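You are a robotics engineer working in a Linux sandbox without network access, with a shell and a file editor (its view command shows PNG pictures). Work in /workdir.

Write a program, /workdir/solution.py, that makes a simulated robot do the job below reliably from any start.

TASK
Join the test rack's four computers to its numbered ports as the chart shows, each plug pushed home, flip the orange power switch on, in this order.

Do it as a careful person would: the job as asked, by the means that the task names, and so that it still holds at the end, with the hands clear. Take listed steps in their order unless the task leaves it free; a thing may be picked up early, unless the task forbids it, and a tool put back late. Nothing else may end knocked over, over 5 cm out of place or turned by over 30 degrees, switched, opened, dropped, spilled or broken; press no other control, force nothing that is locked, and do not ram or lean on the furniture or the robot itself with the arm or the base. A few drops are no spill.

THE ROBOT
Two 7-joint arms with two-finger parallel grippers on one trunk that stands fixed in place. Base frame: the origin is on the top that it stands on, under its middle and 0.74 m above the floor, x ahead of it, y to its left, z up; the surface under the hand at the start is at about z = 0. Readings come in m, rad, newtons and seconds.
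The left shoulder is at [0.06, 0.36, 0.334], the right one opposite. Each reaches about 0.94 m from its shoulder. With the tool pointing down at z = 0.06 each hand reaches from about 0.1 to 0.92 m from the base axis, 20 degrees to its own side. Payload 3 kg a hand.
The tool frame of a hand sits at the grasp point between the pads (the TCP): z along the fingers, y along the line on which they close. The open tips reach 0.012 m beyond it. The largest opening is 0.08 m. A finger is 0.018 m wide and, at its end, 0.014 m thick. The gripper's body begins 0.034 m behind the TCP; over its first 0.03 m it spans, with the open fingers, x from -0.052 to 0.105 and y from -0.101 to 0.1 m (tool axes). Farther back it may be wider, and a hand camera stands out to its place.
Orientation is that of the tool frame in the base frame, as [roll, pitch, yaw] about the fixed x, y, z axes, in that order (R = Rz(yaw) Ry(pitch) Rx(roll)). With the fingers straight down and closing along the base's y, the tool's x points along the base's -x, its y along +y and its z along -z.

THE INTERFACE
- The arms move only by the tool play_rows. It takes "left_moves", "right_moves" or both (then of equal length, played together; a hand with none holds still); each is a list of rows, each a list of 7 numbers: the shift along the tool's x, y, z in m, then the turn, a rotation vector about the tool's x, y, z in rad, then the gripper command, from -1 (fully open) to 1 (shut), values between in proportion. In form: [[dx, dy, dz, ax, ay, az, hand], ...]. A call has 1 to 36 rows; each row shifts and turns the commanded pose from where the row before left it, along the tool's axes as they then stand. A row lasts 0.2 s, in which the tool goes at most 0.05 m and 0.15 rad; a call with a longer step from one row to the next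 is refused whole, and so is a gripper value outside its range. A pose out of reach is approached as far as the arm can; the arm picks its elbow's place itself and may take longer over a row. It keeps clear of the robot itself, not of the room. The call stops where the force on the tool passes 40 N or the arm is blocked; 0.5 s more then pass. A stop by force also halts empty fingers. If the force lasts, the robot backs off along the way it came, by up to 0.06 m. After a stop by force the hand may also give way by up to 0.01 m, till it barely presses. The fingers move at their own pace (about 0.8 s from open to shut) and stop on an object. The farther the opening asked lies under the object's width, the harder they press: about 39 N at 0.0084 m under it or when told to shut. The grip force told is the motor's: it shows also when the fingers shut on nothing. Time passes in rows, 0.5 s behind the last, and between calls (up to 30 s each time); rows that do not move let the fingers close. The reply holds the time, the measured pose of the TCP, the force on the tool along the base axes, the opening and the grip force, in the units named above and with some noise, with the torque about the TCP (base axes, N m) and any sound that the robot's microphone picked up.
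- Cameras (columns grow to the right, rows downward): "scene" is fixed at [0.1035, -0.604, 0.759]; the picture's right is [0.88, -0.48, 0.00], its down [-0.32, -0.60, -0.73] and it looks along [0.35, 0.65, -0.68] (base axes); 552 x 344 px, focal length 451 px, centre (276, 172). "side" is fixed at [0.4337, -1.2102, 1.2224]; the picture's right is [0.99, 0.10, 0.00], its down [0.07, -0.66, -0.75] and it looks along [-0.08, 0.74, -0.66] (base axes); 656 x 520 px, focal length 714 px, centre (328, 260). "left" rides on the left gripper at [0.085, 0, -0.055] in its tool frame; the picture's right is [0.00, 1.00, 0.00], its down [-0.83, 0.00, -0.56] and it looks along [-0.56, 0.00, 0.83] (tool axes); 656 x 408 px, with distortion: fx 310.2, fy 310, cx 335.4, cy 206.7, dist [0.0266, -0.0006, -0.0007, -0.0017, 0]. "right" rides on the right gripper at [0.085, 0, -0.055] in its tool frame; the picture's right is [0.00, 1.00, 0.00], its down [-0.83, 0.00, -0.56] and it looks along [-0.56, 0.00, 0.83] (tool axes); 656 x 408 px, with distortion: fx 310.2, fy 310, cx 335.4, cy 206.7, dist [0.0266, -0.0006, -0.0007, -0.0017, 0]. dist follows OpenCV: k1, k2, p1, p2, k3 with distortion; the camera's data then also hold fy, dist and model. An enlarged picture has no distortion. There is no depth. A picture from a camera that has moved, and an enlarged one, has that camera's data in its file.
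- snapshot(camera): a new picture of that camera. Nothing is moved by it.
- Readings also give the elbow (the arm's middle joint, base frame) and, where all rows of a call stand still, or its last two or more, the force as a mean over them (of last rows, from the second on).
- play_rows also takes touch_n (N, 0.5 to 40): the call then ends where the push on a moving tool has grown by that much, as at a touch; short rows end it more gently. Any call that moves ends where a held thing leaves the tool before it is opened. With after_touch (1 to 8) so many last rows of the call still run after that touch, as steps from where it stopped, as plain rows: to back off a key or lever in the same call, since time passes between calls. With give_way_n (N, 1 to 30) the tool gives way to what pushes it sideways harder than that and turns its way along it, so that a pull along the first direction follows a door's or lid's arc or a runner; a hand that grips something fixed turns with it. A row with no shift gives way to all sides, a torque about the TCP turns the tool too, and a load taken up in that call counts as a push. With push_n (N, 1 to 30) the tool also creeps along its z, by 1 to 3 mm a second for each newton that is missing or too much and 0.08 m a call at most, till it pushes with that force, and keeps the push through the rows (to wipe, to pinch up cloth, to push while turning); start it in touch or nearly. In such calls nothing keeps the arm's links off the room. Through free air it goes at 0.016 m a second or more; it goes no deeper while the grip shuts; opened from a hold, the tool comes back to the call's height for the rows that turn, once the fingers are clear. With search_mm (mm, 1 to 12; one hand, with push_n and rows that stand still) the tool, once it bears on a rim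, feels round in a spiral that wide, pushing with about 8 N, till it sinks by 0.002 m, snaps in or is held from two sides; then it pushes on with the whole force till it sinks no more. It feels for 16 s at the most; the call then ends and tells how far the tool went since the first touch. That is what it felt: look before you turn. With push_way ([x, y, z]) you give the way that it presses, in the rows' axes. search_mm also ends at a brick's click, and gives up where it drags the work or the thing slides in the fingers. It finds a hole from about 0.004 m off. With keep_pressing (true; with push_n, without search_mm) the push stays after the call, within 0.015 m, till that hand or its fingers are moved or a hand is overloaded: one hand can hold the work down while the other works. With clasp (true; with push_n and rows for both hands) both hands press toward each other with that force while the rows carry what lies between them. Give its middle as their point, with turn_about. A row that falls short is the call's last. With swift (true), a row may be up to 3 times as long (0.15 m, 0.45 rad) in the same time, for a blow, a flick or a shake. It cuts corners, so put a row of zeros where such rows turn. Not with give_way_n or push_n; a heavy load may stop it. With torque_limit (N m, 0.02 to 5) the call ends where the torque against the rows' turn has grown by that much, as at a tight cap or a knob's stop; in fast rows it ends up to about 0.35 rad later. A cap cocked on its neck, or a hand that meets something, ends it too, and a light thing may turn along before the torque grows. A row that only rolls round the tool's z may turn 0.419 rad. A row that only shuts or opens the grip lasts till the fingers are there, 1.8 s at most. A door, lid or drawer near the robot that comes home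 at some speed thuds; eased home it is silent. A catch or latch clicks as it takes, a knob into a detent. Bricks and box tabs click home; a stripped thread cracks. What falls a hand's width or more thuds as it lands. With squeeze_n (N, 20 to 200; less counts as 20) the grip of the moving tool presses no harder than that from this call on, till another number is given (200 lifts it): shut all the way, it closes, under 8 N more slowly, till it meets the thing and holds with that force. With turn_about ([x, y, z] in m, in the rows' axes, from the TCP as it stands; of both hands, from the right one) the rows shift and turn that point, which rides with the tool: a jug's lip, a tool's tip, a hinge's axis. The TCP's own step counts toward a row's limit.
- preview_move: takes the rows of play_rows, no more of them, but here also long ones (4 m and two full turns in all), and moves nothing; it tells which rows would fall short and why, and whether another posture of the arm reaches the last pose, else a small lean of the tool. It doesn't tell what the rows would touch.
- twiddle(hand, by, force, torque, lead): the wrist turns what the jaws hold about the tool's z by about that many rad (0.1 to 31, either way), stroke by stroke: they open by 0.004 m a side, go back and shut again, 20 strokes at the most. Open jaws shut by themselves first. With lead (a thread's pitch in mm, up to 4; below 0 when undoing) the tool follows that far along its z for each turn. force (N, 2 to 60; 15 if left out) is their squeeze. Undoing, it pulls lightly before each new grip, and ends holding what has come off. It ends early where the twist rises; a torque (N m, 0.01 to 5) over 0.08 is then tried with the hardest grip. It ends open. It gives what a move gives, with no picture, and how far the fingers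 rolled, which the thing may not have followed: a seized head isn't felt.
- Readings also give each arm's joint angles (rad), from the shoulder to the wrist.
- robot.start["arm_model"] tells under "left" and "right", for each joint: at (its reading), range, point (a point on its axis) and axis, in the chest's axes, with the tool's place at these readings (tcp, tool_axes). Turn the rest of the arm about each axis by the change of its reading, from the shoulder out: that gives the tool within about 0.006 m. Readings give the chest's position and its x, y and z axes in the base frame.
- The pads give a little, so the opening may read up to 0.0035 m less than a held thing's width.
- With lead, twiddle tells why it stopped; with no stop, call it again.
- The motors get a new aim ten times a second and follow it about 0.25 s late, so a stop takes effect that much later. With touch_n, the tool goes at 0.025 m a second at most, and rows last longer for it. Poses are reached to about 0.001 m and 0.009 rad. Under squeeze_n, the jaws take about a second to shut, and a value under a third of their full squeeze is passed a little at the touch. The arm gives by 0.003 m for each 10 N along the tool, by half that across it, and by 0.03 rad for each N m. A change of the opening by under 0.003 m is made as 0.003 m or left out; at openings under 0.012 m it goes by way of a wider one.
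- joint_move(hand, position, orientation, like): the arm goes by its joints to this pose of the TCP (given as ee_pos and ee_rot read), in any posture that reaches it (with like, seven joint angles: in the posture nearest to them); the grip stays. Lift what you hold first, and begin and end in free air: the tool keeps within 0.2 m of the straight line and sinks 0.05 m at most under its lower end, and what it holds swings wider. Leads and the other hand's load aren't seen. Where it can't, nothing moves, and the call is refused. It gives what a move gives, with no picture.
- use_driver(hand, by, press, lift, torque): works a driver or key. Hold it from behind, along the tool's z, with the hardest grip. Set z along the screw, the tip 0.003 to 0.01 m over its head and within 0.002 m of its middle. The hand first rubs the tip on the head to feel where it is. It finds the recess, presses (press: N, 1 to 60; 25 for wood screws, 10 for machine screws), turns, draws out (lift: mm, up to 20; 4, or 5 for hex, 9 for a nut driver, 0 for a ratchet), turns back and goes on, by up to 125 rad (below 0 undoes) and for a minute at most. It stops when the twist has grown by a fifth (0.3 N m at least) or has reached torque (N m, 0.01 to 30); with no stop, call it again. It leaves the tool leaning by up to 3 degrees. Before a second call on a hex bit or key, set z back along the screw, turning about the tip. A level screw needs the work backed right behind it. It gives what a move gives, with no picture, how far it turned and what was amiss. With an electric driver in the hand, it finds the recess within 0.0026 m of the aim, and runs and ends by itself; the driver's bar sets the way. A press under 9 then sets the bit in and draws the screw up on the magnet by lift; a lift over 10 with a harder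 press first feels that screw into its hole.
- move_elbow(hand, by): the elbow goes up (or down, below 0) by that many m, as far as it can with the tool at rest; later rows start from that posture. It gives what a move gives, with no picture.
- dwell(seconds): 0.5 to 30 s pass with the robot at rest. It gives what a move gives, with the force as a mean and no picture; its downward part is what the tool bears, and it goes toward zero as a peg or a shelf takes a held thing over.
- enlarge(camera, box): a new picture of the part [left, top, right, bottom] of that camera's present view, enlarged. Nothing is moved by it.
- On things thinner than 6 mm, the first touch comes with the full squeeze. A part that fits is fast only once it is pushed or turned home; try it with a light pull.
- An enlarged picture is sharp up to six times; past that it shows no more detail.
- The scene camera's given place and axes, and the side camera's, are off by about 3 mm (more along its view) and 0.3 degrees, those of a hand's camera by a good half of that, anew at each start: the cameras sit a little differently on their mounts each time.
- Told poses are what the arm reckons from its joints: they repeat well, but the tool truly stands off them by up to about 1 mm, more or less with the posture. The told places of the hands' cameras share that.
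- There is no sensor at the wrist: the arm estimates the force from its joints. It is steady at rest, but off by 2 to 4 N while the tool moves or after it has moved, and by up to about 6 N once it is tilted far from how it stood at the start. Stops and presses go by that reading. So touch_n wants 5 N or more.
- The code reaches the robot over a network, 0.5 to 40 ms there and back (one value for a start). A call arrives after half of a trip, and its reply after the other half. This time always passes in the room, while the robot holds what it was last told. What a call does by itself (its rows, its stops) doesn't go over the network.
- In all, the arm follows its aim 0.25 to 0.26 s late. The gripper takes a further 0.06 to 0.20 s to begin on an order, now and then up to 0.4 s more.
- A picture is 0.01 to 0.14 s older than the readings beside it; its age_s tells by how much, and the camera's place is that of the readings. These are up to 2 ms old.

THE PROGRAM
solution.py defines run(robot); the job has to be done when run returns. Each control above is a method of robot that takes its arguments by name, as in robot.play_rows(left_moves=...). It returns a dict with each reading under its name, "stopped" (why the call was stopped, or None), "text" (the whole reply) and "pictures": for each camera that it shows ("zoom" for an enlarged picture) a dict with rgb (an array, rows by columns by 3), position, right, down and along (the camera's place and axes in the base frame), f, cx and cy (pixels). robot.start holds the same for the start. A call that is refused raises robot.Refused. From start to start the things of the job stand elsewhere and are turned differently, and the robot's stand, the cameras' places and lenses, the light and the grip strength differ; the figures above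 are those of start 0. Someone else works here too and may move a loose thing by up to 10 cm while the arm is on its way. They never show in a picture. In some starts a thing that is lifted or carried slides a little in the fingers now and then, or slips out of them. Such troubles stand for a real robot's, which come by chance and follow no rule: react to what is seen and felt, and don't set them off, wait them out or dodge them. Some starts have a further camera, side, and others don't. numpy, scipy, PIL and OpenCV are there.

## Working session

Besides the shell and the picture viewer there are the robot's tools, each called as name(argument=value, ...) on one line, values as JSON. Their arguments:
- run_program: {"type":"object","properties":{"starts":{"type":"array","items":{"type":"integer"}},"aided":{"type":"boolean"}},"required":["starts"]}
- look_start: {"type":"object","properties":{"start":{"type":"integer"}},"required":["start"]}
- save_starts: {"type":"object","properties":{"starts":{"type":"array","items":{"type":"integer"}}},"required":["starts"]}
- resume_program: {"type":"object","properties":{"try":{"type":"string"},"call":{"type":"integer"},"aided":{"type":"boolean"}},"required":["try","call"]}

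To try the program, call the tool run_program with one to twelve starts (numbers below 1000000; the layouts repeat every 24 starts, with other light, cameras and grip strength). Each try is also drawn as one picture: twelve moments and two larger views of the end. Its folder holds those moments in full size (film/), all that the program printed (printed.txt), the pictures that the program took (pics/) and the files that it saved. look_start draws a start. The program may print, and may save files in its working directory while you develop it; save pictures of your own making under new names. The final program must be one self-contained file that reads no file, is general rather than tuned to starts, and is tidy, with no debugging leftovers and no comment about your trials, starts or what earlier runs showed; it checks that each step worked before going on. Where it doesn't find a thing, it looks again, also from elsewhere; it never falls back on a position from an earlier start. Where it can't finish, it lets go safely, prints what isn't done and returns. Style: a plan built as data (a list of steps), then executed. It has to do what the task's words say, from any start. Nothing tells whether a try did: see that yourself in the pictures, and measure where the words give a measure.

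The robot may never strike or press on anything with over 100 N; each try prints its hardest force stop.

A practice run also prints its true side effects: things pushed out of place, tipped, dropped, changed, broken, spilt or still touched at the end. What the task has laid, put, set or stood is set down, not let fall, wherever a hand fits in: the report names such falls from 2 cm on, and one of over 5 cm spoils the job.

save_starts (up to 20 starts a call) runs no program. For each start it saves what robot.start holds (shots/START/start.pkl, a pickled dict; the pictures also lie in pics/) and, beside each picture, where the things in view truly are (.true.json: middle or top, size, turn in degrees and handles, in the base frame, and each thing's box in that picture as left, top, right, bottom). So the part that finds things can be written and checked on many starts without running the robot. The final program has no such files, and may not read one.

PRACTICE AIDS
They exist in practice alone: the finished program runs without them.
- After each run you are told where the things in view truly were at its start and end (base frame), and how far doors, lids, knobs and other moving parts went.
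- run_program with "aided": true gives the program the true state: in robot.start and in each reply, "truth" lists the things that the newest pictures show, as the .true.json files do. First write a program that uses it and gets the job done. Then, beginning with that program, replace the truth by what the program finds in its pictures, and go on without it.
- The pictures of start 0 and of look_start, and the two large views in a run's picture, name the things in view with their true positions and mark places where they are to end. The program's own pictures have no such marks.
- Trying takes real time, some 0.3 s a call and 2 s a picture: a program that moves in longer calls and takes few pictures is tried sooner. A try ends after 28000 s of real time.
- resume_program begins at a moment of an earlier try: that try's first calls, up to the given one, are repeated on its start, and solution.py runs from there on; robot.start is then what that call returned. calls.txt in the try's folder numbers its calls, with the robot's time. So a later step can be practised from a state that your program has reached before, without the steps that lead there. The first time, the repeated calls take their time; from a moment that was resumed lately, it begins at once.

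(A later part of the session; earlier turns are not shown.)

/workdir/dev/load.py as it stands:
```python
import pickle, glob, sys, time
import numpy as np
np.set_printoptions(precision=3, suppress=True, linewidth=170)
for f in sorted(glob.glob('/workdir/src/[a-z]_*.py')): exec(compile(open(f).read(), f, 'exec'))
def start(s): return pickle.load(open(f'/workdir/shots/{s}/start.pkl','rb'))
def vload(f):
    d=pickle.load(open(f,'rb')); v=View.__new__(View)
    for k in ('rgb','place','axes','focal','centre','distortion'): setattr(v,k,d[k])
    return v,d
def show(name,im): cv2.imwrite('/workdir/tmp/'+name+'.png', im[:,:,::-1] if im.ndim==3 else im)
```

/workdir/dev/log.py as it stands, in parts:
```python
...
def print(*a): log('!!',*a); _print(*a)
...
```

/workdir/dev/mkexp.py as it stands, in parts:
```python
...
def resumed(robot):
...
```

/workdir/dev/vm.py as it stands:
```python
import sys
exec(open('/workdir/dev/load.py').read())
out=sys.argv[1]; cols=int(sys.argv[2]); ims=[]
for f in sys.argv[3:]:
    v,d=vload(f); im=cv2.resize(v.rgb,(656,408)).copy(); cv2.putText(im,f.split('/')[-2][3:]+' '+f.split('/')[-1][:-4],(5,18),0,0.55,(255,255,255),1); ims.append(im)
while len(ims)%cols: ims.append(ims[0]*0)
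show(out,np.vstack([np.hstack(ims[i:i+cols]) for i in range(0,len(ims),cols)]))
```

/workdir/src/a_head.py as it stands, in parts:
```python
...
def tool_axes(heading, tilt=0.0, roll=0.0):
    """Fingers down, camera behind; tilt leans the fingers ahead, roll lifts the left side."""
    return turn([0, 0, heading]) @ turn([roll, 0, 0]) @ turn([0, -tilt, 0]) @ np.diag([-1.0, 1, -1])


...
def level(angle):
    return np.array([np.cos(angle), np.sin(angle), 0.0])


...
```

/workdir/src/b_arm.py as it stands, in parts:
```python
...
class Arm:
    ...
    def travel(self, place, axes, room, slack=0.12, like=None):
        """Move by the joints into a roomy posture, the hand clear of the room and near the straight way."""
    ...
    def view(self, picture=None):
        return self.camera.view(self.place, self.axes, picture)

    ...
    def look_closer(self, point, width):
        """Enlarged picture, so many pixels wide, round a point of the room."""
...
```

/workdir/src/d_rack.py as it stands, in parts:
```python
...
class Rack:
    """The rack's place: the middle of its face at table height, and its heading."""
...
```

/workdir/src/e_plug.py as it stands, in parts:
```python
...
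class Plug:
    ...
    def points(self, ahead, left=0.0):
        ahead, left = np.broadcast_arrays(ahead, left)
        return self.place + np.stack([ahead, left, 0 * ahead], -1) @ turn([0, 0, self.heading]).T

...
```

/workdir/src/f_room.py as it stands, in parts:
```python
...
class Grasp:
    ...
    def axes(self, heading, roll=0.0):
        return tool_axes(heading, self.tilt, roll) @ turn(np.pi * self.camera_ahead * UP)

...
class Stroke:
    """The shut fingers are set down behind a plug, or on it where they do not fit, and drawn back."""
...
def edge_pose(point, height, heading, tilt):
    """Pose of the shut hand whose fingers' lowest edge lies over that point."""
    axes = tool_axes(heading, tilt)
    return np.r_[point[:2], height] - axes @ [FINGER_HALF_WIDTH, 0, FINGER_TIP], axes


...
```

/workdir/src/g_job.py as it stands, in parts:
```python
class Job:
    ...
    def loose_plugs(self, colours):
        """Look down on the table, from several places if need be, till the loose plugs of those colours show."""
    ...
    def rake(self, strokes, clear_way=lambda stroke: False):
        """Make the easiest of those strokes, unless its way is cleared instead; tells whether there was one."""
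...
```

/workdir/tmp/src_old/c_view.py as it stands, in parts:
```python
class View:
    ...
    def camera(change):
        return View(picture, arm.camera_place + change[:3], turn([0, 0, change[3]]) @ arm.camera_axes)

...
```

View /workdir/tmp/a.png

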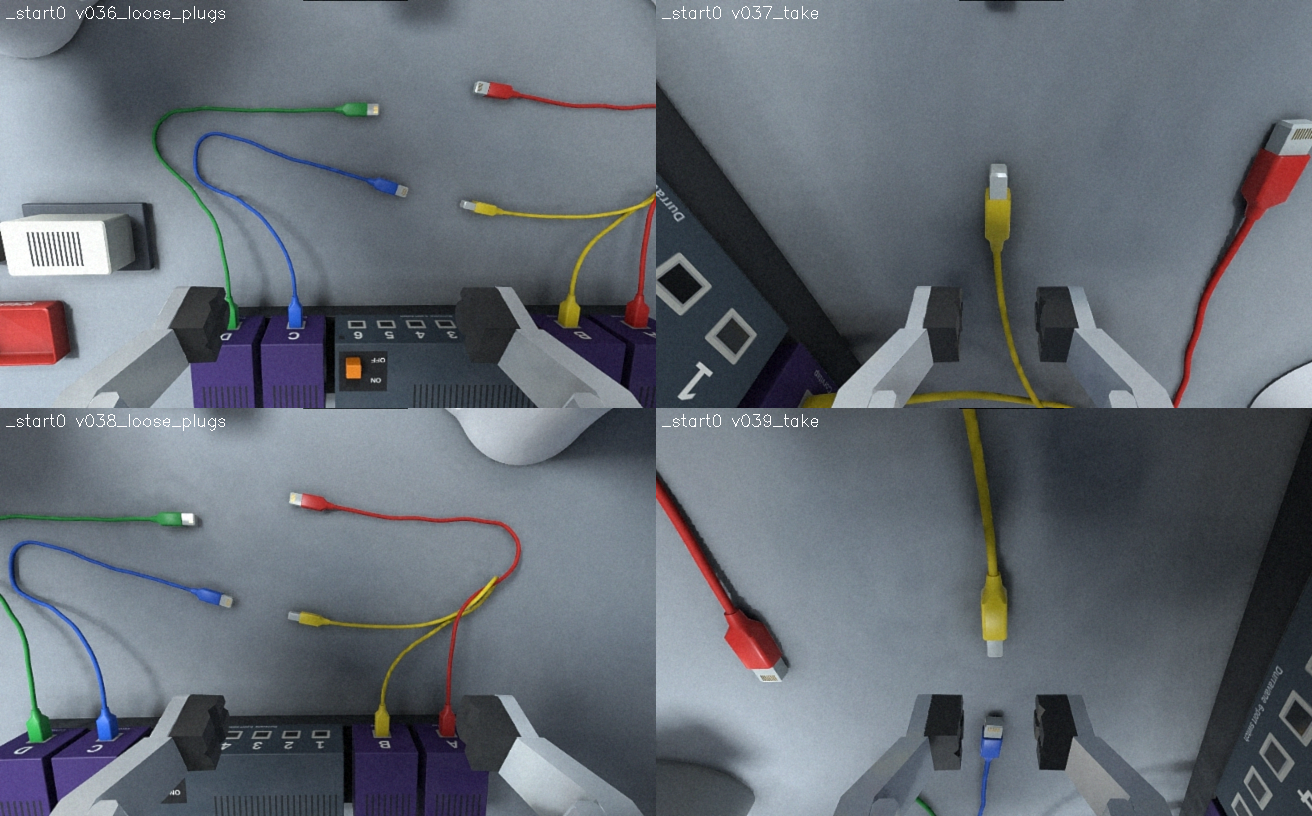

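```bash
cd /workdir && grep -E 'PIC|^> (take|draw|insert)' runs/018_start0/log.txt | sed -E 's/ [rgb]\([^)]*\)//g' | cut -c1-120 | sed -n 9,60p; grep -h -B3 -A2 REFUSED runs/018_start4/log.txt runs/018_start6/log.txt | cut -c1-200; python dev/vm.py a 3 $(ls runs/018_start0/v*loose*.pkl | head -9)
```

```text
  PIC v008_loose_plugs y(370,183,6|-60,90) y(336,154,6|-56,90)
> draw_back S(1.1 [355. 163.  20.]->[311. 144.  18.] top0) .
  PIC v009_loose_plugs y(370,183,6|-60,90) y(299,134,6|-72,90)
> take y(299,134|-73|0.90) right [. .] G(sk0.0 t0.25 r0.00 a-3 o25)
  PIC v010_take y(370,183,6|-60,90) y(299,134,6|-72,90)
  PIC v011_loose_plugs y(379,174,6|-55,90) y(277,99,6|-74,90)
> take y(277,98|-74|0.92) right [. .] G(sk0.0 t0.25 r0.00 a-3 o25)
  PIC v012_take y(379,174,6|-55,90) y(277,99,6|-74,90)
  PIC v013_loose_plugs y(380,173,6|-53,90) y(271,92,6|-74,89)
> draw_back S(4.1 [391. 185.  22.]->[314. 170.  18.] top1) .
  PIC v014_loose_plugs y(315,130,6|-76,90) y(271,93,6|-75,90)
> take right [. .] G(sk0.0 t0.05 r0.00 a-3 o25)
  PIC v015_take y(315,130,6|-76,90) y(271,93,6|-75,90)
  PIC v016_loose_plugs y(315,130,6|-76,90) y(271,93,6|-75,90)
> draw_back S(1.3 [353. -61.  20.]->[307. -41.  18.] top0) .
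  PIC v017_loose_plugs y(315,130,6|-76,90) y(271,93,6|-75,90)
> take y(315,129|-75|0.95) right [. .] G(sk0.0 t0.25 r0.12 a-3 o25)
  PIC v018_take y(315,130,6|-76,90) y(271,93,6|-75,90)
  PIC v019_loose_plugs y(296,145,6|-82,90) y(270,107,6|-76,90)
  PIC v020_loose_plugs y(296,145,6|-82,90) y(270,107,6|-76,90)
> take y(295,144|-81|0.94) right [. .] G(sk0.0 t0.05 r0.00 a-3 o25 REV)
  PIC v021_take y(296,145,6|-82,90) y(270,107,6|-76,90)
  PIC v022_plug_in y(355,211,48|-1,92) y(268,119,6|-73,90)
> insert yellow 1 [0.3551 0.2111 0.0485] rot[ 0.    -0.04   0.003]
  PIC v023_loose_plugs y(404,211,48|0,89) y(270,114,6|-71,89)
> take right [. .] G(sk0.0 t0.05 r0.00 a-3 o25)
  PIC v024_take y(404,211,48|0,89) y(270,114,6|-71,89)
  PIC v025_plug_in y(404,211,48|0,89) y(270,114,6|-71,89)
> insert blue 8 [ 0.3541 -0.0806  0.049 ] rot[ 0.    -0.01   0.003]
  PIC v026_loose_plugs y(404,211,48|0,89) y(270,114,6|-71,89)
> take right [. .] G(sk0.0 t0.05 r0.00 a-3 o25)
  PIC v027_take y(404,211,48|0,89) y(270,114,6|-71,89)
  PIC v028_plug_in y(404,211,48|0,89) y(270,114,6|-71,89)
> insert green 9 [ 0.3542 -0.1499  0.0481] rot[ 0.    -0.02   0.003]
  PIC v029_loose_plugs y(404,211,48|0,89) y(270,114,6|-71,89)
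> take right [. .] G(sk0.2 t0.05 r0.00 a-7 o29 REV)
  PIC v030_take y(404,211,48|0,89) y(270,114,6|-71,89)
  PIC v031_plug_in y(404,211,48|0,89) y(271,118,8|-98,90)
> insert red 0 [0.3577 0.2794 0.0491] rot[ 0.    -0.01   0.003]
  PIC v032_loose_plugs y(404,211,48|0,89) y(295,131,7|-162,90)
> take right [. .] G(sk0.0 t0.05 r0.00 a-3 o25)
  PIC v033_take y(404,211,48|0,89) y(295,131,7|-162,90)
  PIC v034_loose_plugs y(404,211,48|0,89) y(295,131,7|-162,90)
> take y(295,131|-102|0.89) right [. .] G(sk0.0 t0.05 r0.00 a-3 o25 REV)
  PIC v035_take y(404,211,48|0,89) y(295,131,7|-162,90)
  PIC v036_loose_plugs y(404,211,48|0,89) y(295,131,7|-149,90)
> take y(294,129|-101|0.86) right [. .] G(sk0.0 t0.05 r0.00 a-3 o25 REV)
  PIC v037_take y(404,211,48|0,89) y(295,131,7|-149,90)
  PIC v038_loose_plugs y(404,211,48|0,89) y(295,131,7|-152,90)
> take y(295,131|-102|0.91) right [. .] G(sk0.0 t0.05 r0.00 a-3 o25)
  PIC v039_take y(404,211,48|0,89) y(295,131,7|-152,90)
  120 r play_ 300.0 -95.0 74.0 F -2 2 -2 w13.2  
> let_go
  121 r play_ 300.1 -94.7 74.0 F -2 2 -2 w13.2  
  REFUSED r joint_move was refused: it found no way there; nothing moved [ 0.222 -0.113  0.074] [-0.66  0.16  1.36  2.99 -0.9   0.15 -0.12]
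  123 r joint 280.1 -99.7 78.9 F -0 -0 -2 w13.2 [0.6, 0.0, 0.3, 2.9, 0.0, 0.2, -0.9] 
  125 r joint 260.5 -103.8 77.9 F -2 -1 -1 w13.2 [1.2, 0.0, -0.2, 2.9, 0.4, 0.2, -1.1] 
--
< loose_plugs [y(265,76|-80|0.88) b(253,-63|102|0.96) g(238,-107|111|0.91) r(214,37|-64|0.96) g(197,-123|111|0.92) r(175,18|-65|0.96)]
> take g(238,-107|111|0.91) right [. .] G(sk0.0 t0.05 r0.00 a-3 o25)
  230 r play_ 314.4 15.5 270.3 F 1 -2 -0 w25.1  
  REFUSED r joint_move was refused: it found no way there; nothing moved [ 0.24  -0.11   0.074] [-0.63  0.21  1.29  2.94 -0.9   0.2  -0.4 ]
  REFUSED r joint_move was refused: it found no way there; nothing moved [ 0.24  -0.11   0.074] [-0.57  0.13  1.3   2.98 -0.6   0.13 -0.61]
  234 r joint 238.8 -110.5 74.2 F 1 -2 -0 w25.1 [-0.6, 0.1, 1.4, 3.0, -0.3, 0.1, -0.8] 
  PIC v023_take b(404,-131,49|0,88) b(253,-64,6|102,90) g(238,-108,6|111,90) g(197,-124,6|111,90) r(214,37,6|-64,90) r(175,17,6|-64,90) y(405,161,48|0,90) y(265,75,6|-80,90)
```

View /workdir/tmp/a.png

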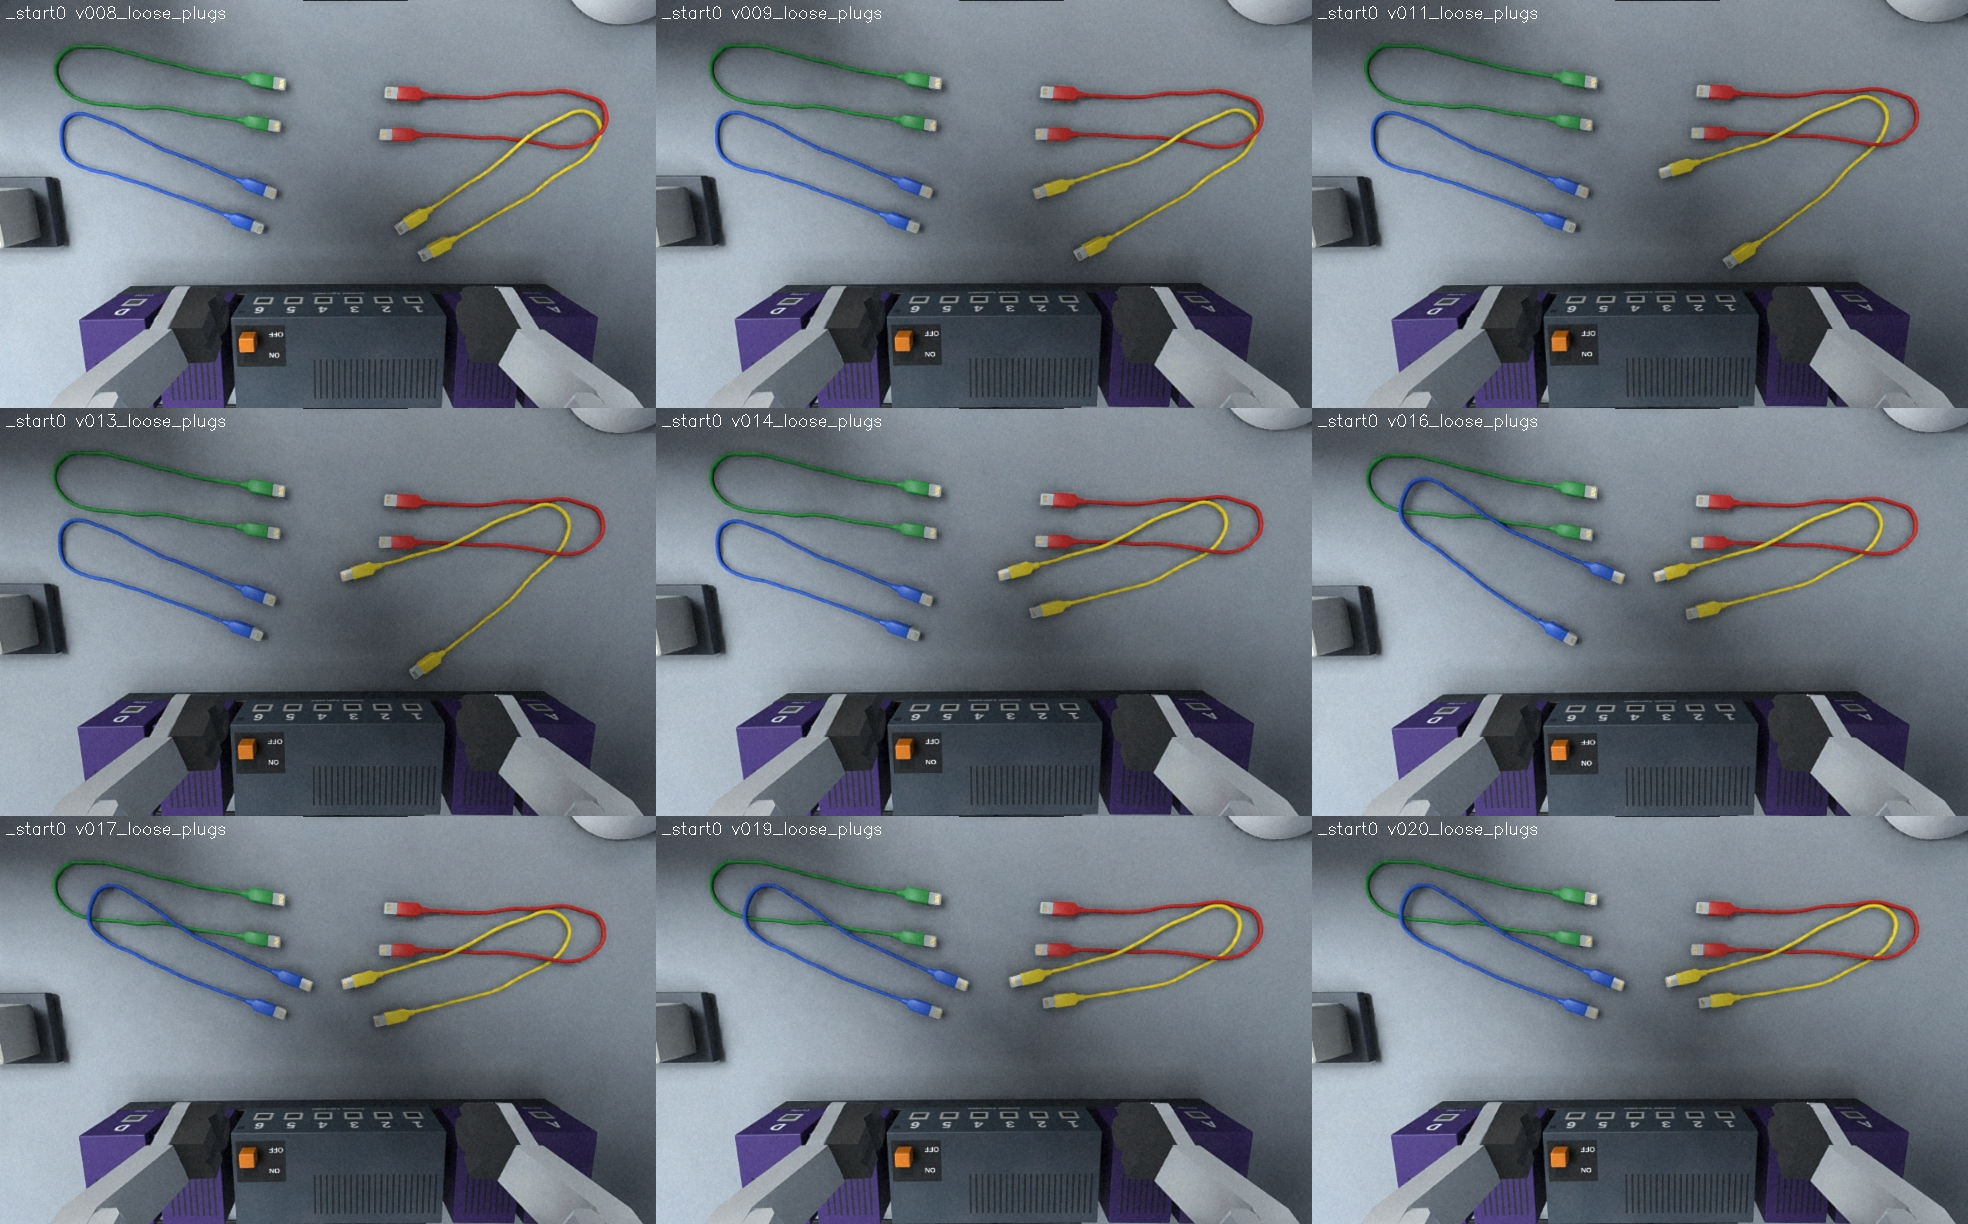

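```bash
cd /workdir && tail -8 runs/018_start0/calls.txt | cut -c1-120; cat > dev/e14.py <<'EOF'
def run(robot):
    job=resumed(robot); arm=job.arm; job.rack=rack=Rack(np.array([0.4145,0.065,0]),0.0)
    job.seated={1:'yellow',8:'blue',9:'green',0:'red'}
    def find():
        return [p for p in job.loose_plugs(['yellow']) if p.colour=='yellow'][0]
    p=find()
    for side in (1,-1):
        h=p.heading-side*np.pi/2 if side==-1 else p.heading+np.pi/2
        # camera looks at the plug from one side
        ax=tool_axes(p.heading+np.pi/2, 0.1 if side==-1 else -0.9)
        cam=arm.camera.view(np.zeros(3),ax)
        place=p.place-0.2*cam.axes[2]-cam.place
        try:
            arm.travel(place,ax,job.room); arm.look_closer(p.place,120)
        except Trouble as e: print(e)
    for height in (0.0115,):
        heading=p.heading+np.pi/2; ahead=level(heading); mid=p.points(0.0)
        first=edge_pose(mid+0.011*ahead,height,heading,0.1); last=edge_pose(mid-0.008*ahead,height,heading,0.1)
        st=Stroke(0,first,last)
        job.rake([st]); p=find()
        arm.look_closer(p.place,110)
EOF
python dev/mkexp.py dev/e14.py 0
```

```text
267 402.3 s play_rows
268 403.1 s joint_move
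269 404.2 s play_rows
270 406.7 s play_rows
271 407.7 s play_rows
272 409.4 s play_rows
273 416.3 s joint_move
274 419.1 s joint_move
```

```bash
cd /workdir && ls && wc -l src/*.py && cat dev/e14.py && cat dev/build.sh dev/mkexp.py dev/ed.py
```

```text
dev
pics
runs
shots
solution.py
src
start0
tmp
  106 src/a_head.py
  229 src/b_arm.py
  112 src/c_view.py
  159 src/d_rack.py
  179 src/e_plug.py
  164 src/f_room.py
  406 src/g_job.py
 1355 total
def run(robot):
    job=resumed(robot); arm=job.arm; job.rack=rack=Rack(np.array([0.4145,0.065,0]),0.0)
    job.seated={1:'yellow',8:'blue',9:'green',0:'red'}
    def find():
        return [p for p in job.loose_plugs(['yellow']) if p.colour=='yellow'][0]
    p=find()
    for side in (1,-1):
        h=p.heading-side*np.pi/2 if side==-1 else p.heading+np.pi/2
        # camera looks at the plug from one side
        ax=tool_axes(p.heading+np.pi/2, 0.1 if side==-1 else -0.9)
        cam=arm.camera.view(np.zeros(3),ax)
        place=p.place-0.2*cam.axes[2]-cam.place
        try:
            arm.travel(place,ax,job.room); arm.look_closer(p.place,120)
        except Trouble as e: print(e)
    for height in (0.0115,):
        heading=p.heading+np.pi/2; ahead=level(heading); mid=p.points(0.0)
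        first=edge_pose(mid+0.011*ahead,height,heading,0.1); last=edge_pose(mid-0.008*ahead,height,heading,0.1)
        st=Stroke(0,first,last)
        job.rake([st]); p=find()
        arm.look_closer(p.place,110)
#!/bin/bash
cd /workdir; cat src/[a-z]_*.py "$@" > solution.py; python -c "import ast;ast.parse(open('/workdir/solution.py').read())"; wc -l solution.py
"""mkexp.py exp.py start : solution.py = src + log + embedded start + experiment (for resume_program)"""
import sys,pickle,base64,glob,zlib,numpy as np
st=pickle.load(open(f'/workdir/shots/{sys.argv[2]}/start.pkl','rb'))
st={k:v for k,v in st.items() if k!='truth'}
st['pictures']={k:{kk:(vv.tolist() if isinstance(vv,np.ndarray) and kk!='rgb' else vv) for kk,vv in v.items()} for k,v in st['pictures'].items() if k in('left','right')}
for v in st['pictures'].values(): v['rgb']=(v['rgb'].shape,v['rgb'].tobytes())
blob=base64.b64encode(zlib.compress(pickle.dumps(st))).decode()
s=''.join(open(f).read() for f in sorted(glob.glob('/workdir/src/[a-z]_*.py')))+open('/workdir/dev/log.py').read()
s+=f'''
import base64,zlib
def resumed(robot):
    st=pickle.loads(zlib.decompress(base64.b64decode("{blob}")))
    for v in st['pictures'].values():
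        v['rgb']=np.frombuffer(v['rgb'][1],np.uint8).reshape(v['rgb'][0])
        for k in ('position','right','down','along'): v[k]=np.array(v[k])
    class R:
        start=st; Refused=robot.Refused
        def __getattr__(self,n): return getattr(robot,n)
    job=Job(R()); _JOB.append(job)
    job.arm.readings.update(robot.start)
    job.arm.call('dwell',seconds=0.5)
    for arm in job.arms: arm.aim_at_present_pose(); arm.grip=1.0 if arm.opening<0.016 else float(1-arm.opening/0.04)
    return job
def true_plugs(arm,colour=''):
    return [t for t in arm.readings['truth'] if 'plug' in t['name'] and colour in t['name']]
'''+open(sys.argv[1]).read()
open('/workdir/solution.py','w').write(s)
def sub(p,a,b,new):
    s=open(p).read(); i=s.index(a); j=s.index(b,i) if b else len(s)
    open(p,'w').write(s[:i]+new+s[j:])
def rep(p,a,b):
    s=open(p).read(); assert s.count(a)==1,(p,s.count(a),a); open(p,'w').write(s.replace(a,b))
H,B,C,D,E,F,G=['/workdir/src/%s.py'%n for n in 'a_head b_arm c_view d_rack e_plug f_room g_job'.split()]
```

```bash
cd /workdir && cat src/a_head.py src/b_arm.py src/c_view.py
```

```text
"""Patch a test rack's computers to its ports as the chart shows, then switch it on."""
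import re
from dataclasses import dataclass, replace
from itertools import combinations, product

import cv2
import numpy as np
from scipy.optimize import least_squares, linear_sum_assignment, minimize
from scipy.spatial.transform import Rotation

UP = np.array([0.0, 0.0, 1.0])
NOWHERE = np.full((1, 3), 10.0)

# The rack: jacks along its face (left is positive), their height and their frame.
JACK_SIDEWAYS = np.array([215, 146, 80, 48, 16, -16, -48, -80, -146, -215]) * 1e-3
COMPUTER_JACKS = (0, 1, 8, 9)
PORT_JACKS = (2, 3, 4, 5, 6, 7)
JACK_HEIGHT = 0.048
FRAME_OUTER = (0.0095, 0.0075)
FRAME_INNER = (0.0063, 0.0043)
LABEL_HEIGHT = 0.069
RACK_TOP = 0.084
SWITCH_TOP = 0.095
SWITCH_MIDWAY = 0.03

# The leads: their colours, how far apart their ends may be, how far a plugged-in one stands out,
# and the arc on which a plug swings when it is pushed sideways.
LEAD_HUES = {"red": 0, "yellow": 48, "green": 128, "blue": 222}
LEAD_SPAN = 0.33
LOOP_REACH = 0.235
SWING_RADIUS = 0.17

# A plug, measured from its middle: nose ahead, boot, taper and cable behind.
NOSE_TIP = 0.0235
BOOT_FRONT = 0.0105
BOOT_REAR = -0.0105
TAPER_END = -0.0175
PLUG_TAIL = -0.0235
PLUG_WIDTH = 0.014
PLUG_HEIGHT = 0.012
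CONTACTS = np.array([0.0197, 0, 0.004])
CONTACT_PITCH = 0.00102
CONTACT_LENGTH = 0.0043

# The hand, in tool axes.
FINGER_HALF_WIDTH = 0.009
FINGER_THICKNESS = 0.0145
FINGER_TIP = 0.012
HAND_BODY = np.array([[x, y, -0.035] for x in (-0.018, 0.018) for y in np.linspace(-0.101, 0.101, 13)]
                     + [[x, y, -0.065] for x in (-0.029, 0.029) for y in (-0.102, 0.102)]
                     + [[-0.052, y, z] for y in (-0.032, 0.032) for z in (-0.047, -0.06)]
                     + [[x, y, z] for x, z in ((0.075, -0.047), (0.105, -0.062)) for y in (-0.016, 0.016)])

# Ways of working.
CARRY_HEIGHT = 0.074
STAND_OFF = 0.062
SEATED_DEPTH = 0.0125
WORK_DEPTHS = (-0.255, -0.115)
HOOK_HEIGHT = 0.007
PLUG_GAP = 0.004
ATTEMPTS = 3


class Trouble(Exception):
    """A step did not go as planned; the caller may try another way."""


def turn(vector):
    return cv2.Rodrigues(np.asarray(vector, float))[0]


def turn_between(first, second):
    """Rotation vector, in base axes, that takes one orientation to another."""
    return Rotation.from_matrix(second @ first.T).as_rotvec()


def tool_axes(heading, tilt=0.0, roll=0.0):
    """Fingers down, camera behind; tilt leans the fingers ahead, roll lifts the left side."""
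    return turn([0, 0, heading]) @ turn([roll, 0, 0]) @ turn([0, -tilt, 0]) @ np.diag([-1.0, 1, -1])


def finger_points(opening):
    """Corners of both fingers, at their tips and further up, in tool axes."""
    return np.array([[x, side * (opening / 2 + out), z] for x in (-FINGER_HALF_WIDTH, FINGER_HALF_WIDTH)
                     for side in (1, -1) for out, z in ((0, FINGER_TIP), (FINGER_THICKNESS, FINGER_TIP),
                                                        (FINGER_THICKNESS, 0), (0.026, -0.03))])


def level(angle):
    return np.array([np.cos(angle), np.sin(angle), 0.0])


def raised(place):
    return np.r_[place[:2], CARRY_HEIGHT]


def wrapped(angle):
    return (angle + np.pi) % (2 * np.pi) - np.pi


def peak_offset(before, peak, after):
    """Place of a sampled maximum between its neighbours."""
    bend = before - 2 * peak + after
    return 0.5 * (before - after) / bend if bend < 0 else 0.0


class Linkage:
    """Kinematics of one arm, and the choice of a roomy posture for a pose."""

    def __init__(self, start, side):
        model = start["arm_model"][side]
        chest, origin = np.array(start["chest axes"]).T, np.array(start["chest position"])
        self.rest = np.array(model["at"])
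        self.axes = np.array(model["axis"]) @ chest.T
        self.axes /= np.linalg.norm(self.axes, axis=1)[:, None]
        self.points = np.array(model["point"]) @ chest.T + origin
        self.tcp = chest @ model["tcp"] + origin
        self.tool = Rotation.from_matrix(chest @ np.array(model["tool_axes"]).T).as_matrix()
        self.low, self.high = np.array(model["range"]).T
        self.sign = 1 if side == "left" else -1
        self.shoulder = self.points[0]
        self.known = {}

    def forward(self, joints):
        """Place and axes of the tool, the Jacobian, and a point on each joint."""
        axes, points = np.empty((7, 3)), np.empty((7, 3))
        spin, shift = np.eye(3), np.zeros(3)
        for i in range(7):
            axes[i], points[i] = spin @ self.axes[i], spin @ self.points[i] + shift
            spin = spin @ turn(self.axes[i] * (joints[i] - self.rest[i]))
            shift = points[i] - spin @ self.points[i]
        place = spin @ self.tcp + shift
        jacobian = np.vstack([np.cross(axes, place - points).T, 0.3 * axes.T])
        return place, spin @ self.tool, jacobian, points

    def solve(self, joints, place, axes=None, fixed=None):
        """Nearby joints that reach a place, and an orientation if one is given; or None."""
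        for _ in range(20):
            now, now_axes, jacobian, _ = self.forward(joints)
            error = np.r_[place - now, np.zeros(3) if axes is None else 0.3 * turn_between(now_axes, axes)]
            if axes is None:
                jacobian[3:] *= 0.003
            if np.linalg.norm(error) < 3e-4:
                return joints
            if fixed is not None:
                jacobian[:, fixed] = 0
            step = jacobian.T @ np.linalg.solve(jacobian @ jacobian.T + 1e-5 * np.eye(6), error)
            joints = np.clip(joints + step * min(1, 0.5 / abs(step).max()), self.low, self.high)
        return None

    def awkwardness(self, joints):
        """Grows near joint ends, singular postures, the mast, the arm's base and the sides."""
        place, axes, jacobian, points = self.forward(joints)
        margin = np.minimum(joints - self.low, self.high - joints)
        share = np.linspace(0, 1, 6)[:, None]
        links = np.vstack([points[3] + share * (points[4] - points[3]), points[2], points[6]])
        hand = place + HAND_BODY @ axes.T
        mast = min(np.hypot(*links[:, :2].T).min(), np.hypot(*hand[:, :2].T).min() + 0.08)
        from_bases = [np.hypot(part[:, 0] - self.shoulder[0], abs(part[:, 1]) - abs(self.shoulder[1])).min()
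                      for part in (hand, links[4:6])]
        outward = (self.sign * links[:, 1]).max() - abs(self.shoulder[1])
        crowding = np.maximum(0, [0.16 - mast, 2 * (0.135 - from_bases[0]), 0.2 - from_bases[1], outward - 0.03])
        return (np.sum(0.05 / (margin + 0.01)) + 0.3 * joints[4] ** 2 + 0.3 * joints[2] ** 2
                + 0.004 / np.linalg.svd(jacobian, compute_uv=False)[-1] + 1000 * crowding @ crowding)

    def postures(self, place, axes):
        """(cost, joints) of the postures that reach a pose."""
        key = tuple(np.r_[place, axes.ravel()].round(4))
            reach = np.arctan2(*(place - self.shoulder)[1::-1])
            heading = np.arctan2(-axes[1, 0], -axes[0, 0])
            self.known[key] = []
            for wrist in np.linspace(-1.2, 1.2, 9):
                last = wrapped(self.sign * (heading - reach) - wrist + 0.8) - 0.8
                seed = np.clip([-self.sign * reach, 0.3, 0, 2.5, wrist, 0.3, last], self.low, self.high)
                joints = self.solve(seed, place, axes, fixed=4)
                if joints is not None:
                    self.known[key].append((self.awkwardness(joints), joints))

    def approaches(self, place, axes):
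        """(cost, joints) of the postures over a pose from which the tool can go down to it."""
        ways = [(cost, joints, self.solve(joints, place, axes, fixed=4))
                for cost, joints in self.postures(raised(place), axes)]
        return [(max(cost, self.awkwardness(low)), joints) for cost, joints, low in ways if low is not None]

    def chain(self, first, last):
        """Cost and postures of the easiest way between two poses that turns the hand the short way round."""
        ways = [(cost + later + 0.1 * np.sum((end - start) ** 2), (start, end))
                for (cost, start), (later, end) in product(self.approaches(*first), self.approaches(*last))
                if abs((end - start) @ [1, 0, 1, 0, -1, 0, -1]) < 3.4]
        return min(ways, key=lambda way: way[0], default=(np.inf, None))


class Arm:
    """Moves and pictures of one hand; keeps track of the pose that it was last told."""

    def __init__(self, robot, readings, side):
        self.robot, self.readings, self.side = robot, readings, side
        self.linkage = Linkage(robot.start, side)
        self.grip, self.latched = -1.0, False
        self.aim_at_present_pose()
        self.camera = Camera(robot.start["pictures"][side], self.place, self.axes, self.opening)

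    @property
    def place(self):
        return np.array(self.readings[self.side + "_ee_pos"])

    @property
    def axes(self):
        return Rotation.from_euler("xyz", self.readings[self.side + "_ee_rot"]).as_matrix()

    @property
    def joints(self):
        return np.array(self.readings[self.side + "_joint angles"])

    @property
    def force(self):
        return np.array(self.readings[self.side + "_contact_force"])

    @property
    def opening(self):
        return self.readings[self.side + "_width"]

    def aim_at_present_pose(self):
        self.aim, self.aim_axes = self.place, self.axes

    def call(self, control, **arguments):
        try:
            reply = getattr(self.robot, control)(**arguments)
        except self.robot.Refused as refusal:
            raise Trouble(f"{control} was refused: {refusal}") from None
        self.readings.update(reply)
        for sound in re.findall(r"\b(snap|pop)\b", reply["text"]):
            self.latched = sound == "snap"
        return reply

    def play(self, rows, **options):
        reply = self.call("play_rows", **{self.side + "_moves": rows}, **options)
        short = "out of reach" in reply["text"]
        if reply["stopped"] or short or "push_n" in options:
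            self.aim_at_present_pose()
        if short:
            raise Trouble("a move fell short")
        return reply

    def line(self, place, axes=None, step=0.02, **options):
        """Straight move of the tool; returns the reply."""
        axes = self.aim_axes if axes is None else axes
        shift, spin = place - self.aim, self.aim_axes.T @ turn_between(self.aim_axes, axes)
        count = int(np.ceil(max(np.linalg.norm(shift) / step, np.linalg.norm(spin) / 0.08, 1)))
        count = min(count, 36)
        rows = [[*((self.aim_axes @ turn(spin * i / count)).T @ shift / count).tolist(),
                 *(spin / count).tolist(), self.grip] for i in range(count)]
        self.aim, self.aim_axes = np.array(place), axes
        return self.play(rows, **options)

    def rest(self, rows=1, **options):
        return self.play([[0.0] * 6 + [self.grip]] * rows, **options)

    def set_opening(self, width):
        grip = float(1 - width / 0.04)
        if grip != self.grip:
            self.grip = grip
            self.rest()

    def travel(self, place, axes, room, slack=0.12, like=None):
        """Move by the joints into a roomy posture, the hand clear of the room and near the straight way."""
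        near, weight = (self.joints, 0.05) if like is None else (like, 1.0)
        options = sorted(self.linkage.postures(place, axes),
                         key=lambda item: item[0] + weight * np.sum((item[1] - near) ** 2))
        for _, joints in options[:6]:
            stations = self.stations(self.joints, joints, room, slack)
            if stations is None:
                continue
            goals = [self.linkage.forward(station)[:2] for station in stations[:-1]] + [(place, axes)]
            try:
                stopped = any(self.joint_move(station, *goal)["stopped"] for station, goal in zip(stations, goals))
            except Trouble:
                continue
            if stopped:
                self.aim_at_present_pose()
                raise Trouble("the arm was stopped on its way")
            return
        raise Trouble("the arm finds no way to that pose")

    def joint_move(self, joints, place, axes):
        reply = self.call("joint_move", hand=self.side, position=place.tolist(), like=joints.tolist(),
                          orientation=Rotation.from_matrix(axes).as_euler("xyz").tolist())
        self.aim, self.aim_axes = np.array(place), axes
        return reply

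    def stations(self, first, last, room, slack, depth=0):
        """Postures between which plain joint moves are safe; None if none are found."""
        shares = np.linspace(0, 1, 9 + 2 * int(4 * abs(last - first).max()))[:, None]
        way = first + shares * (last - first)
        poses = [self.linkage.forward(joints)[:2] for joints in way]
        places = np.array([place for place, _ in poses])
        clear, low = np.transpose([(room.clearance(*pose, self.opening), pose[0][2]) for pose in poses])
        crowded = np.array([self.linkage.awkwardness(joints) for joints in way])
        straight = places[0] + shares * (places[-1] - places[0])
        if (clear.min() > min(0.012, clear[0] - 0.002, clear[-1] - 0.002)
                and low.min() > min(low[0], low[-1]) - slack / 4
                and crowded.max() < max(crowded[0], crowded[-1]) + 1.5
                and np.linalg.norm(places - straight, axis=1).max() < slack):
            return [last]
        if depth == 4:
            return None
        half = len(way) // 2
        place = straight[half] + UP * min(slack / 4, 0.1 * abs(last - first).max())
        axes = turn(turn_between(poses[0][1], poses[-1][1]) / 2) @ poses[0][1]
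        middles = [self.linkage.solve(way[half], place, wanted) for wanted in (axes, None)]
        for middle in sorted((joints for joints in middles if joints is not None), key=self.linkage.awkwardness):
            before = self.stations(first, middle, room, slack, depth + 1)
            after = before and self.stations(middle, last, room, slack, depth + 1)
            if after:
                return before + after
        return None

    def view(self, picture=None):
        return self.camera.view(self.place, self.axes, picture)

    def look(self):
        return self.view(self.call("snapshot", camera=self.side)["pictures"][self.side])

    def look_closer(self, point, width):
        """Enlarged picture, so many pixels wide, round a point of the room."""
        whole = self.view()
        size = np.array(whole.rgb.shape[1::-1])
        half = size * width / size[0] / 2
        middle = np.clip(whole.pixels(point), half, size - half)
        box = [int(edge) for edge in (*(middle - half), *(middle + half))]
        return self.view(self.call("enlarge", camera=self.side, box=box)["pictures"]["zoom"])


class View:
    """A picture and the camera that took it."""

    def __init__(self, picture, place, axes):
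        self.rgb, self.place, self.axes = picture["rgb"], place, axes
        self.focal = np.array([picture["f"], picture.get("fy", picture["f"])])
        self.centre = np.array([picture["cx"], picture["cy"]]) - 0.5
        self.distortion = np.array(picture.get("dist", np.zeros(5)), float)

    def pixels(self, points):
        local = (np.asarray(points) - self.place) @ self.axes.T
        depth = np.maximum(local[..., 2], 1e-4)
        x, y = np.clip(local[..., 0] / depth, -3, 3), np.clip(local[..., 1] / depth, -3, 3)
        k1, k2, p1, p2, k3 = self.distortion
        square = x * x + y * y
        radial = 1 + square * (k1 + square * (k2 + square * k3))
        bent = np.stack([x * radial + 2 * p1 * x * y + p2 * (square + 2 * x * x),
                         y * radial + 2 * p2 * x * y + p1 * (square + 2 * y * y)], -1)
        return bent * self.focal + self.centre

    def ray(self, pixel):
        flat = ((np.asarray(pixel, float) - self.centre) / self.focal).reshape(1, 1, 2)
        return np.r_[cv2.undistortPoints(flat, np.eye(3), self.distortion).ravel(), 1] @ self.axes

    def on_plane(self, direction, point, normal):
        return self.place + direction * ((point - self.place) @ normal) / (direction @ normal)

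    def shows(self, points, border=0):
        pixels = self.pixels(points)
        size = np.array(self.rgb.shape[1::-1]) - 1
        return np.all((pixels >= border) & (pixels <= size - border), axis=-1)

    def sample(self, image, points):
        return sample(image, self.pixels(points))

    def flatten(self, image, middle, across, down, size, scale):
        """The image as it lies on a plane of the room: size in pixels, scale in m a pixel."""
        columns, rows = [(np.arange(n) - (n - 1) / 2) * scale for n in size]
        return self.sample(image, middle + columns[None, :, None] * across + rows[:, None, None] * down)


def sample(image, pixels):
    where = np.atleast_2d(pixels[..., 0]).astype(np.float32), np.atleast_2d(pixels[..., 1]).astype(np.float32)
    return cv2.remap(image, *where, cv2.INTER_LINEAR).reshape(pixels.shape[:-1] + image.shape[2:])


def log_brightness(rgb, blur=0.7):
    return cv2.GaussianBlur(np.log(rgb.astype(np.float32).mean(2) + 8), (0, 0), blur)


def best_match(scores):
    """Highest score of a map and its (column, row), between pixels; None on the map's rim."""
    _, best, _, (column, row) = cv2.minMaxLoc(scores)
    if not (0 < column < scores.shape[1] - 1 and 0 < row < scores.shape[0] - 1):
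        return best, None
    return best, np.array([column + peak_offset(*scores[row, column - 1:column + 2]),
                           row + peak_offset(*scores[row - 1:row + 2, column])])


# Edges of a dark finger pad: tool x, distance out from its gripping face, tool z; in mm.
PAD_EDGES = np.array([[[8.8, -1.1, 9.7], [8.8, 9.0, 9.8]], [[8.8, 9.0, 9.8], [8.8, 9.3, -5.5]],
                      [[8.8, 8.0, -5.7], [-8.8, 8.3, -5.4]], [[-8.8, 8.3, -5.4], [-8.8, 0, -5.2]],
                      [[-8.8, 0, -5.2], [-8.8, 0, 1.3]]]) * 1e-3


class Camera:
    """A hand's camera. Its told place on the hand is corrected by what it sees of known things."""

    def __init__(self, picture, place, axes, opening):
        self.picture, self.change, self.pads = picture, np.zeros(6), None
        self.told_place = axes.T @ (picture["position"] - place)
        self.told_axes = np.array([picture[key] for key in ("right", "down", "along")]) @ axes
        self.opening = opening
        for _ in range(3):
            self.pads = self.spot_pads()
            self.adjust()

    def view(self, place, axes, picture=None):
        """The view from a pose of the tool."""
        return View(picture or self.picture, place + axes @ (self.told_place + self.change[:3]),
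                    turn(self.change[3:]) @ self.told_axes @ axes.T)

    def pad_outlines(self, onward=0.0):
        """Pixels along the edges of both pads."""
        share = onward + np.linspace(0.12, 0.88, 12)[:, None]
        outline = (PAD_EDGES[:, :1] + share * np.diff(PAD_EDGES, axis=1) + [0, self.opening / 2, 0]).reshape(-1, 3)
        return self.view(np.zeros(3), np.eye(3)).pixels([outline, outline * [1, -1, 1]])

    def spot_pads(self):
        """Pixels of the middles of both pads' outlines in the first picture, or None."""
        bright, seen = log_brightness(self.picture["rgb"]), []
        shifts = np.stack(np.meshgrid(*[np.arange(-36.0, 37)] * 2), -1)
        for side, pixels, onward in zip((1, -1), self.pad_outlines(), self.pad_outlines(0.01)):
            outward = side * (onward - pixels)[:, ::-1] * [1, -1] / np.linalg.norm(onward - pixels, axis=1)[:, None]
            contrast = sum(np.tanh(2 * (sample(bright, shifts + pixel + out) - sample(bright, shifts + pixel - out)))
                           for pixel, out in zip(pixels, outward)) / len(pixels)
            score, where = best_match(contrast.astype(np.float32))
            if where is None or score < 0.25:
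                return None
            seen.append(pixels.mean(0) + where + shifts[0, 0])
        return np.array(seen)

    def adjust(self, misses=lambda unknowns: [], guess=()):
        """Fit the camera's place, with further unknowns, to the pads and to further misses in pixels."""
        def all_misses(values):
            self.change = values[:6]
            pads = [] if self.pads is None else self.pad_outlines().mean(1) - self.pads
            return np.r_[self.change / np.repeat([0.003, 0.006], 3), np.ravel(pads), np.ravel(misses(values[6:]))]

        values = least_squares(all_misses, np.r_[self.change, guess], loss="soft_l1", x_scale=1e-3).x
        self.change = values[:6]
        return values[6:]
```

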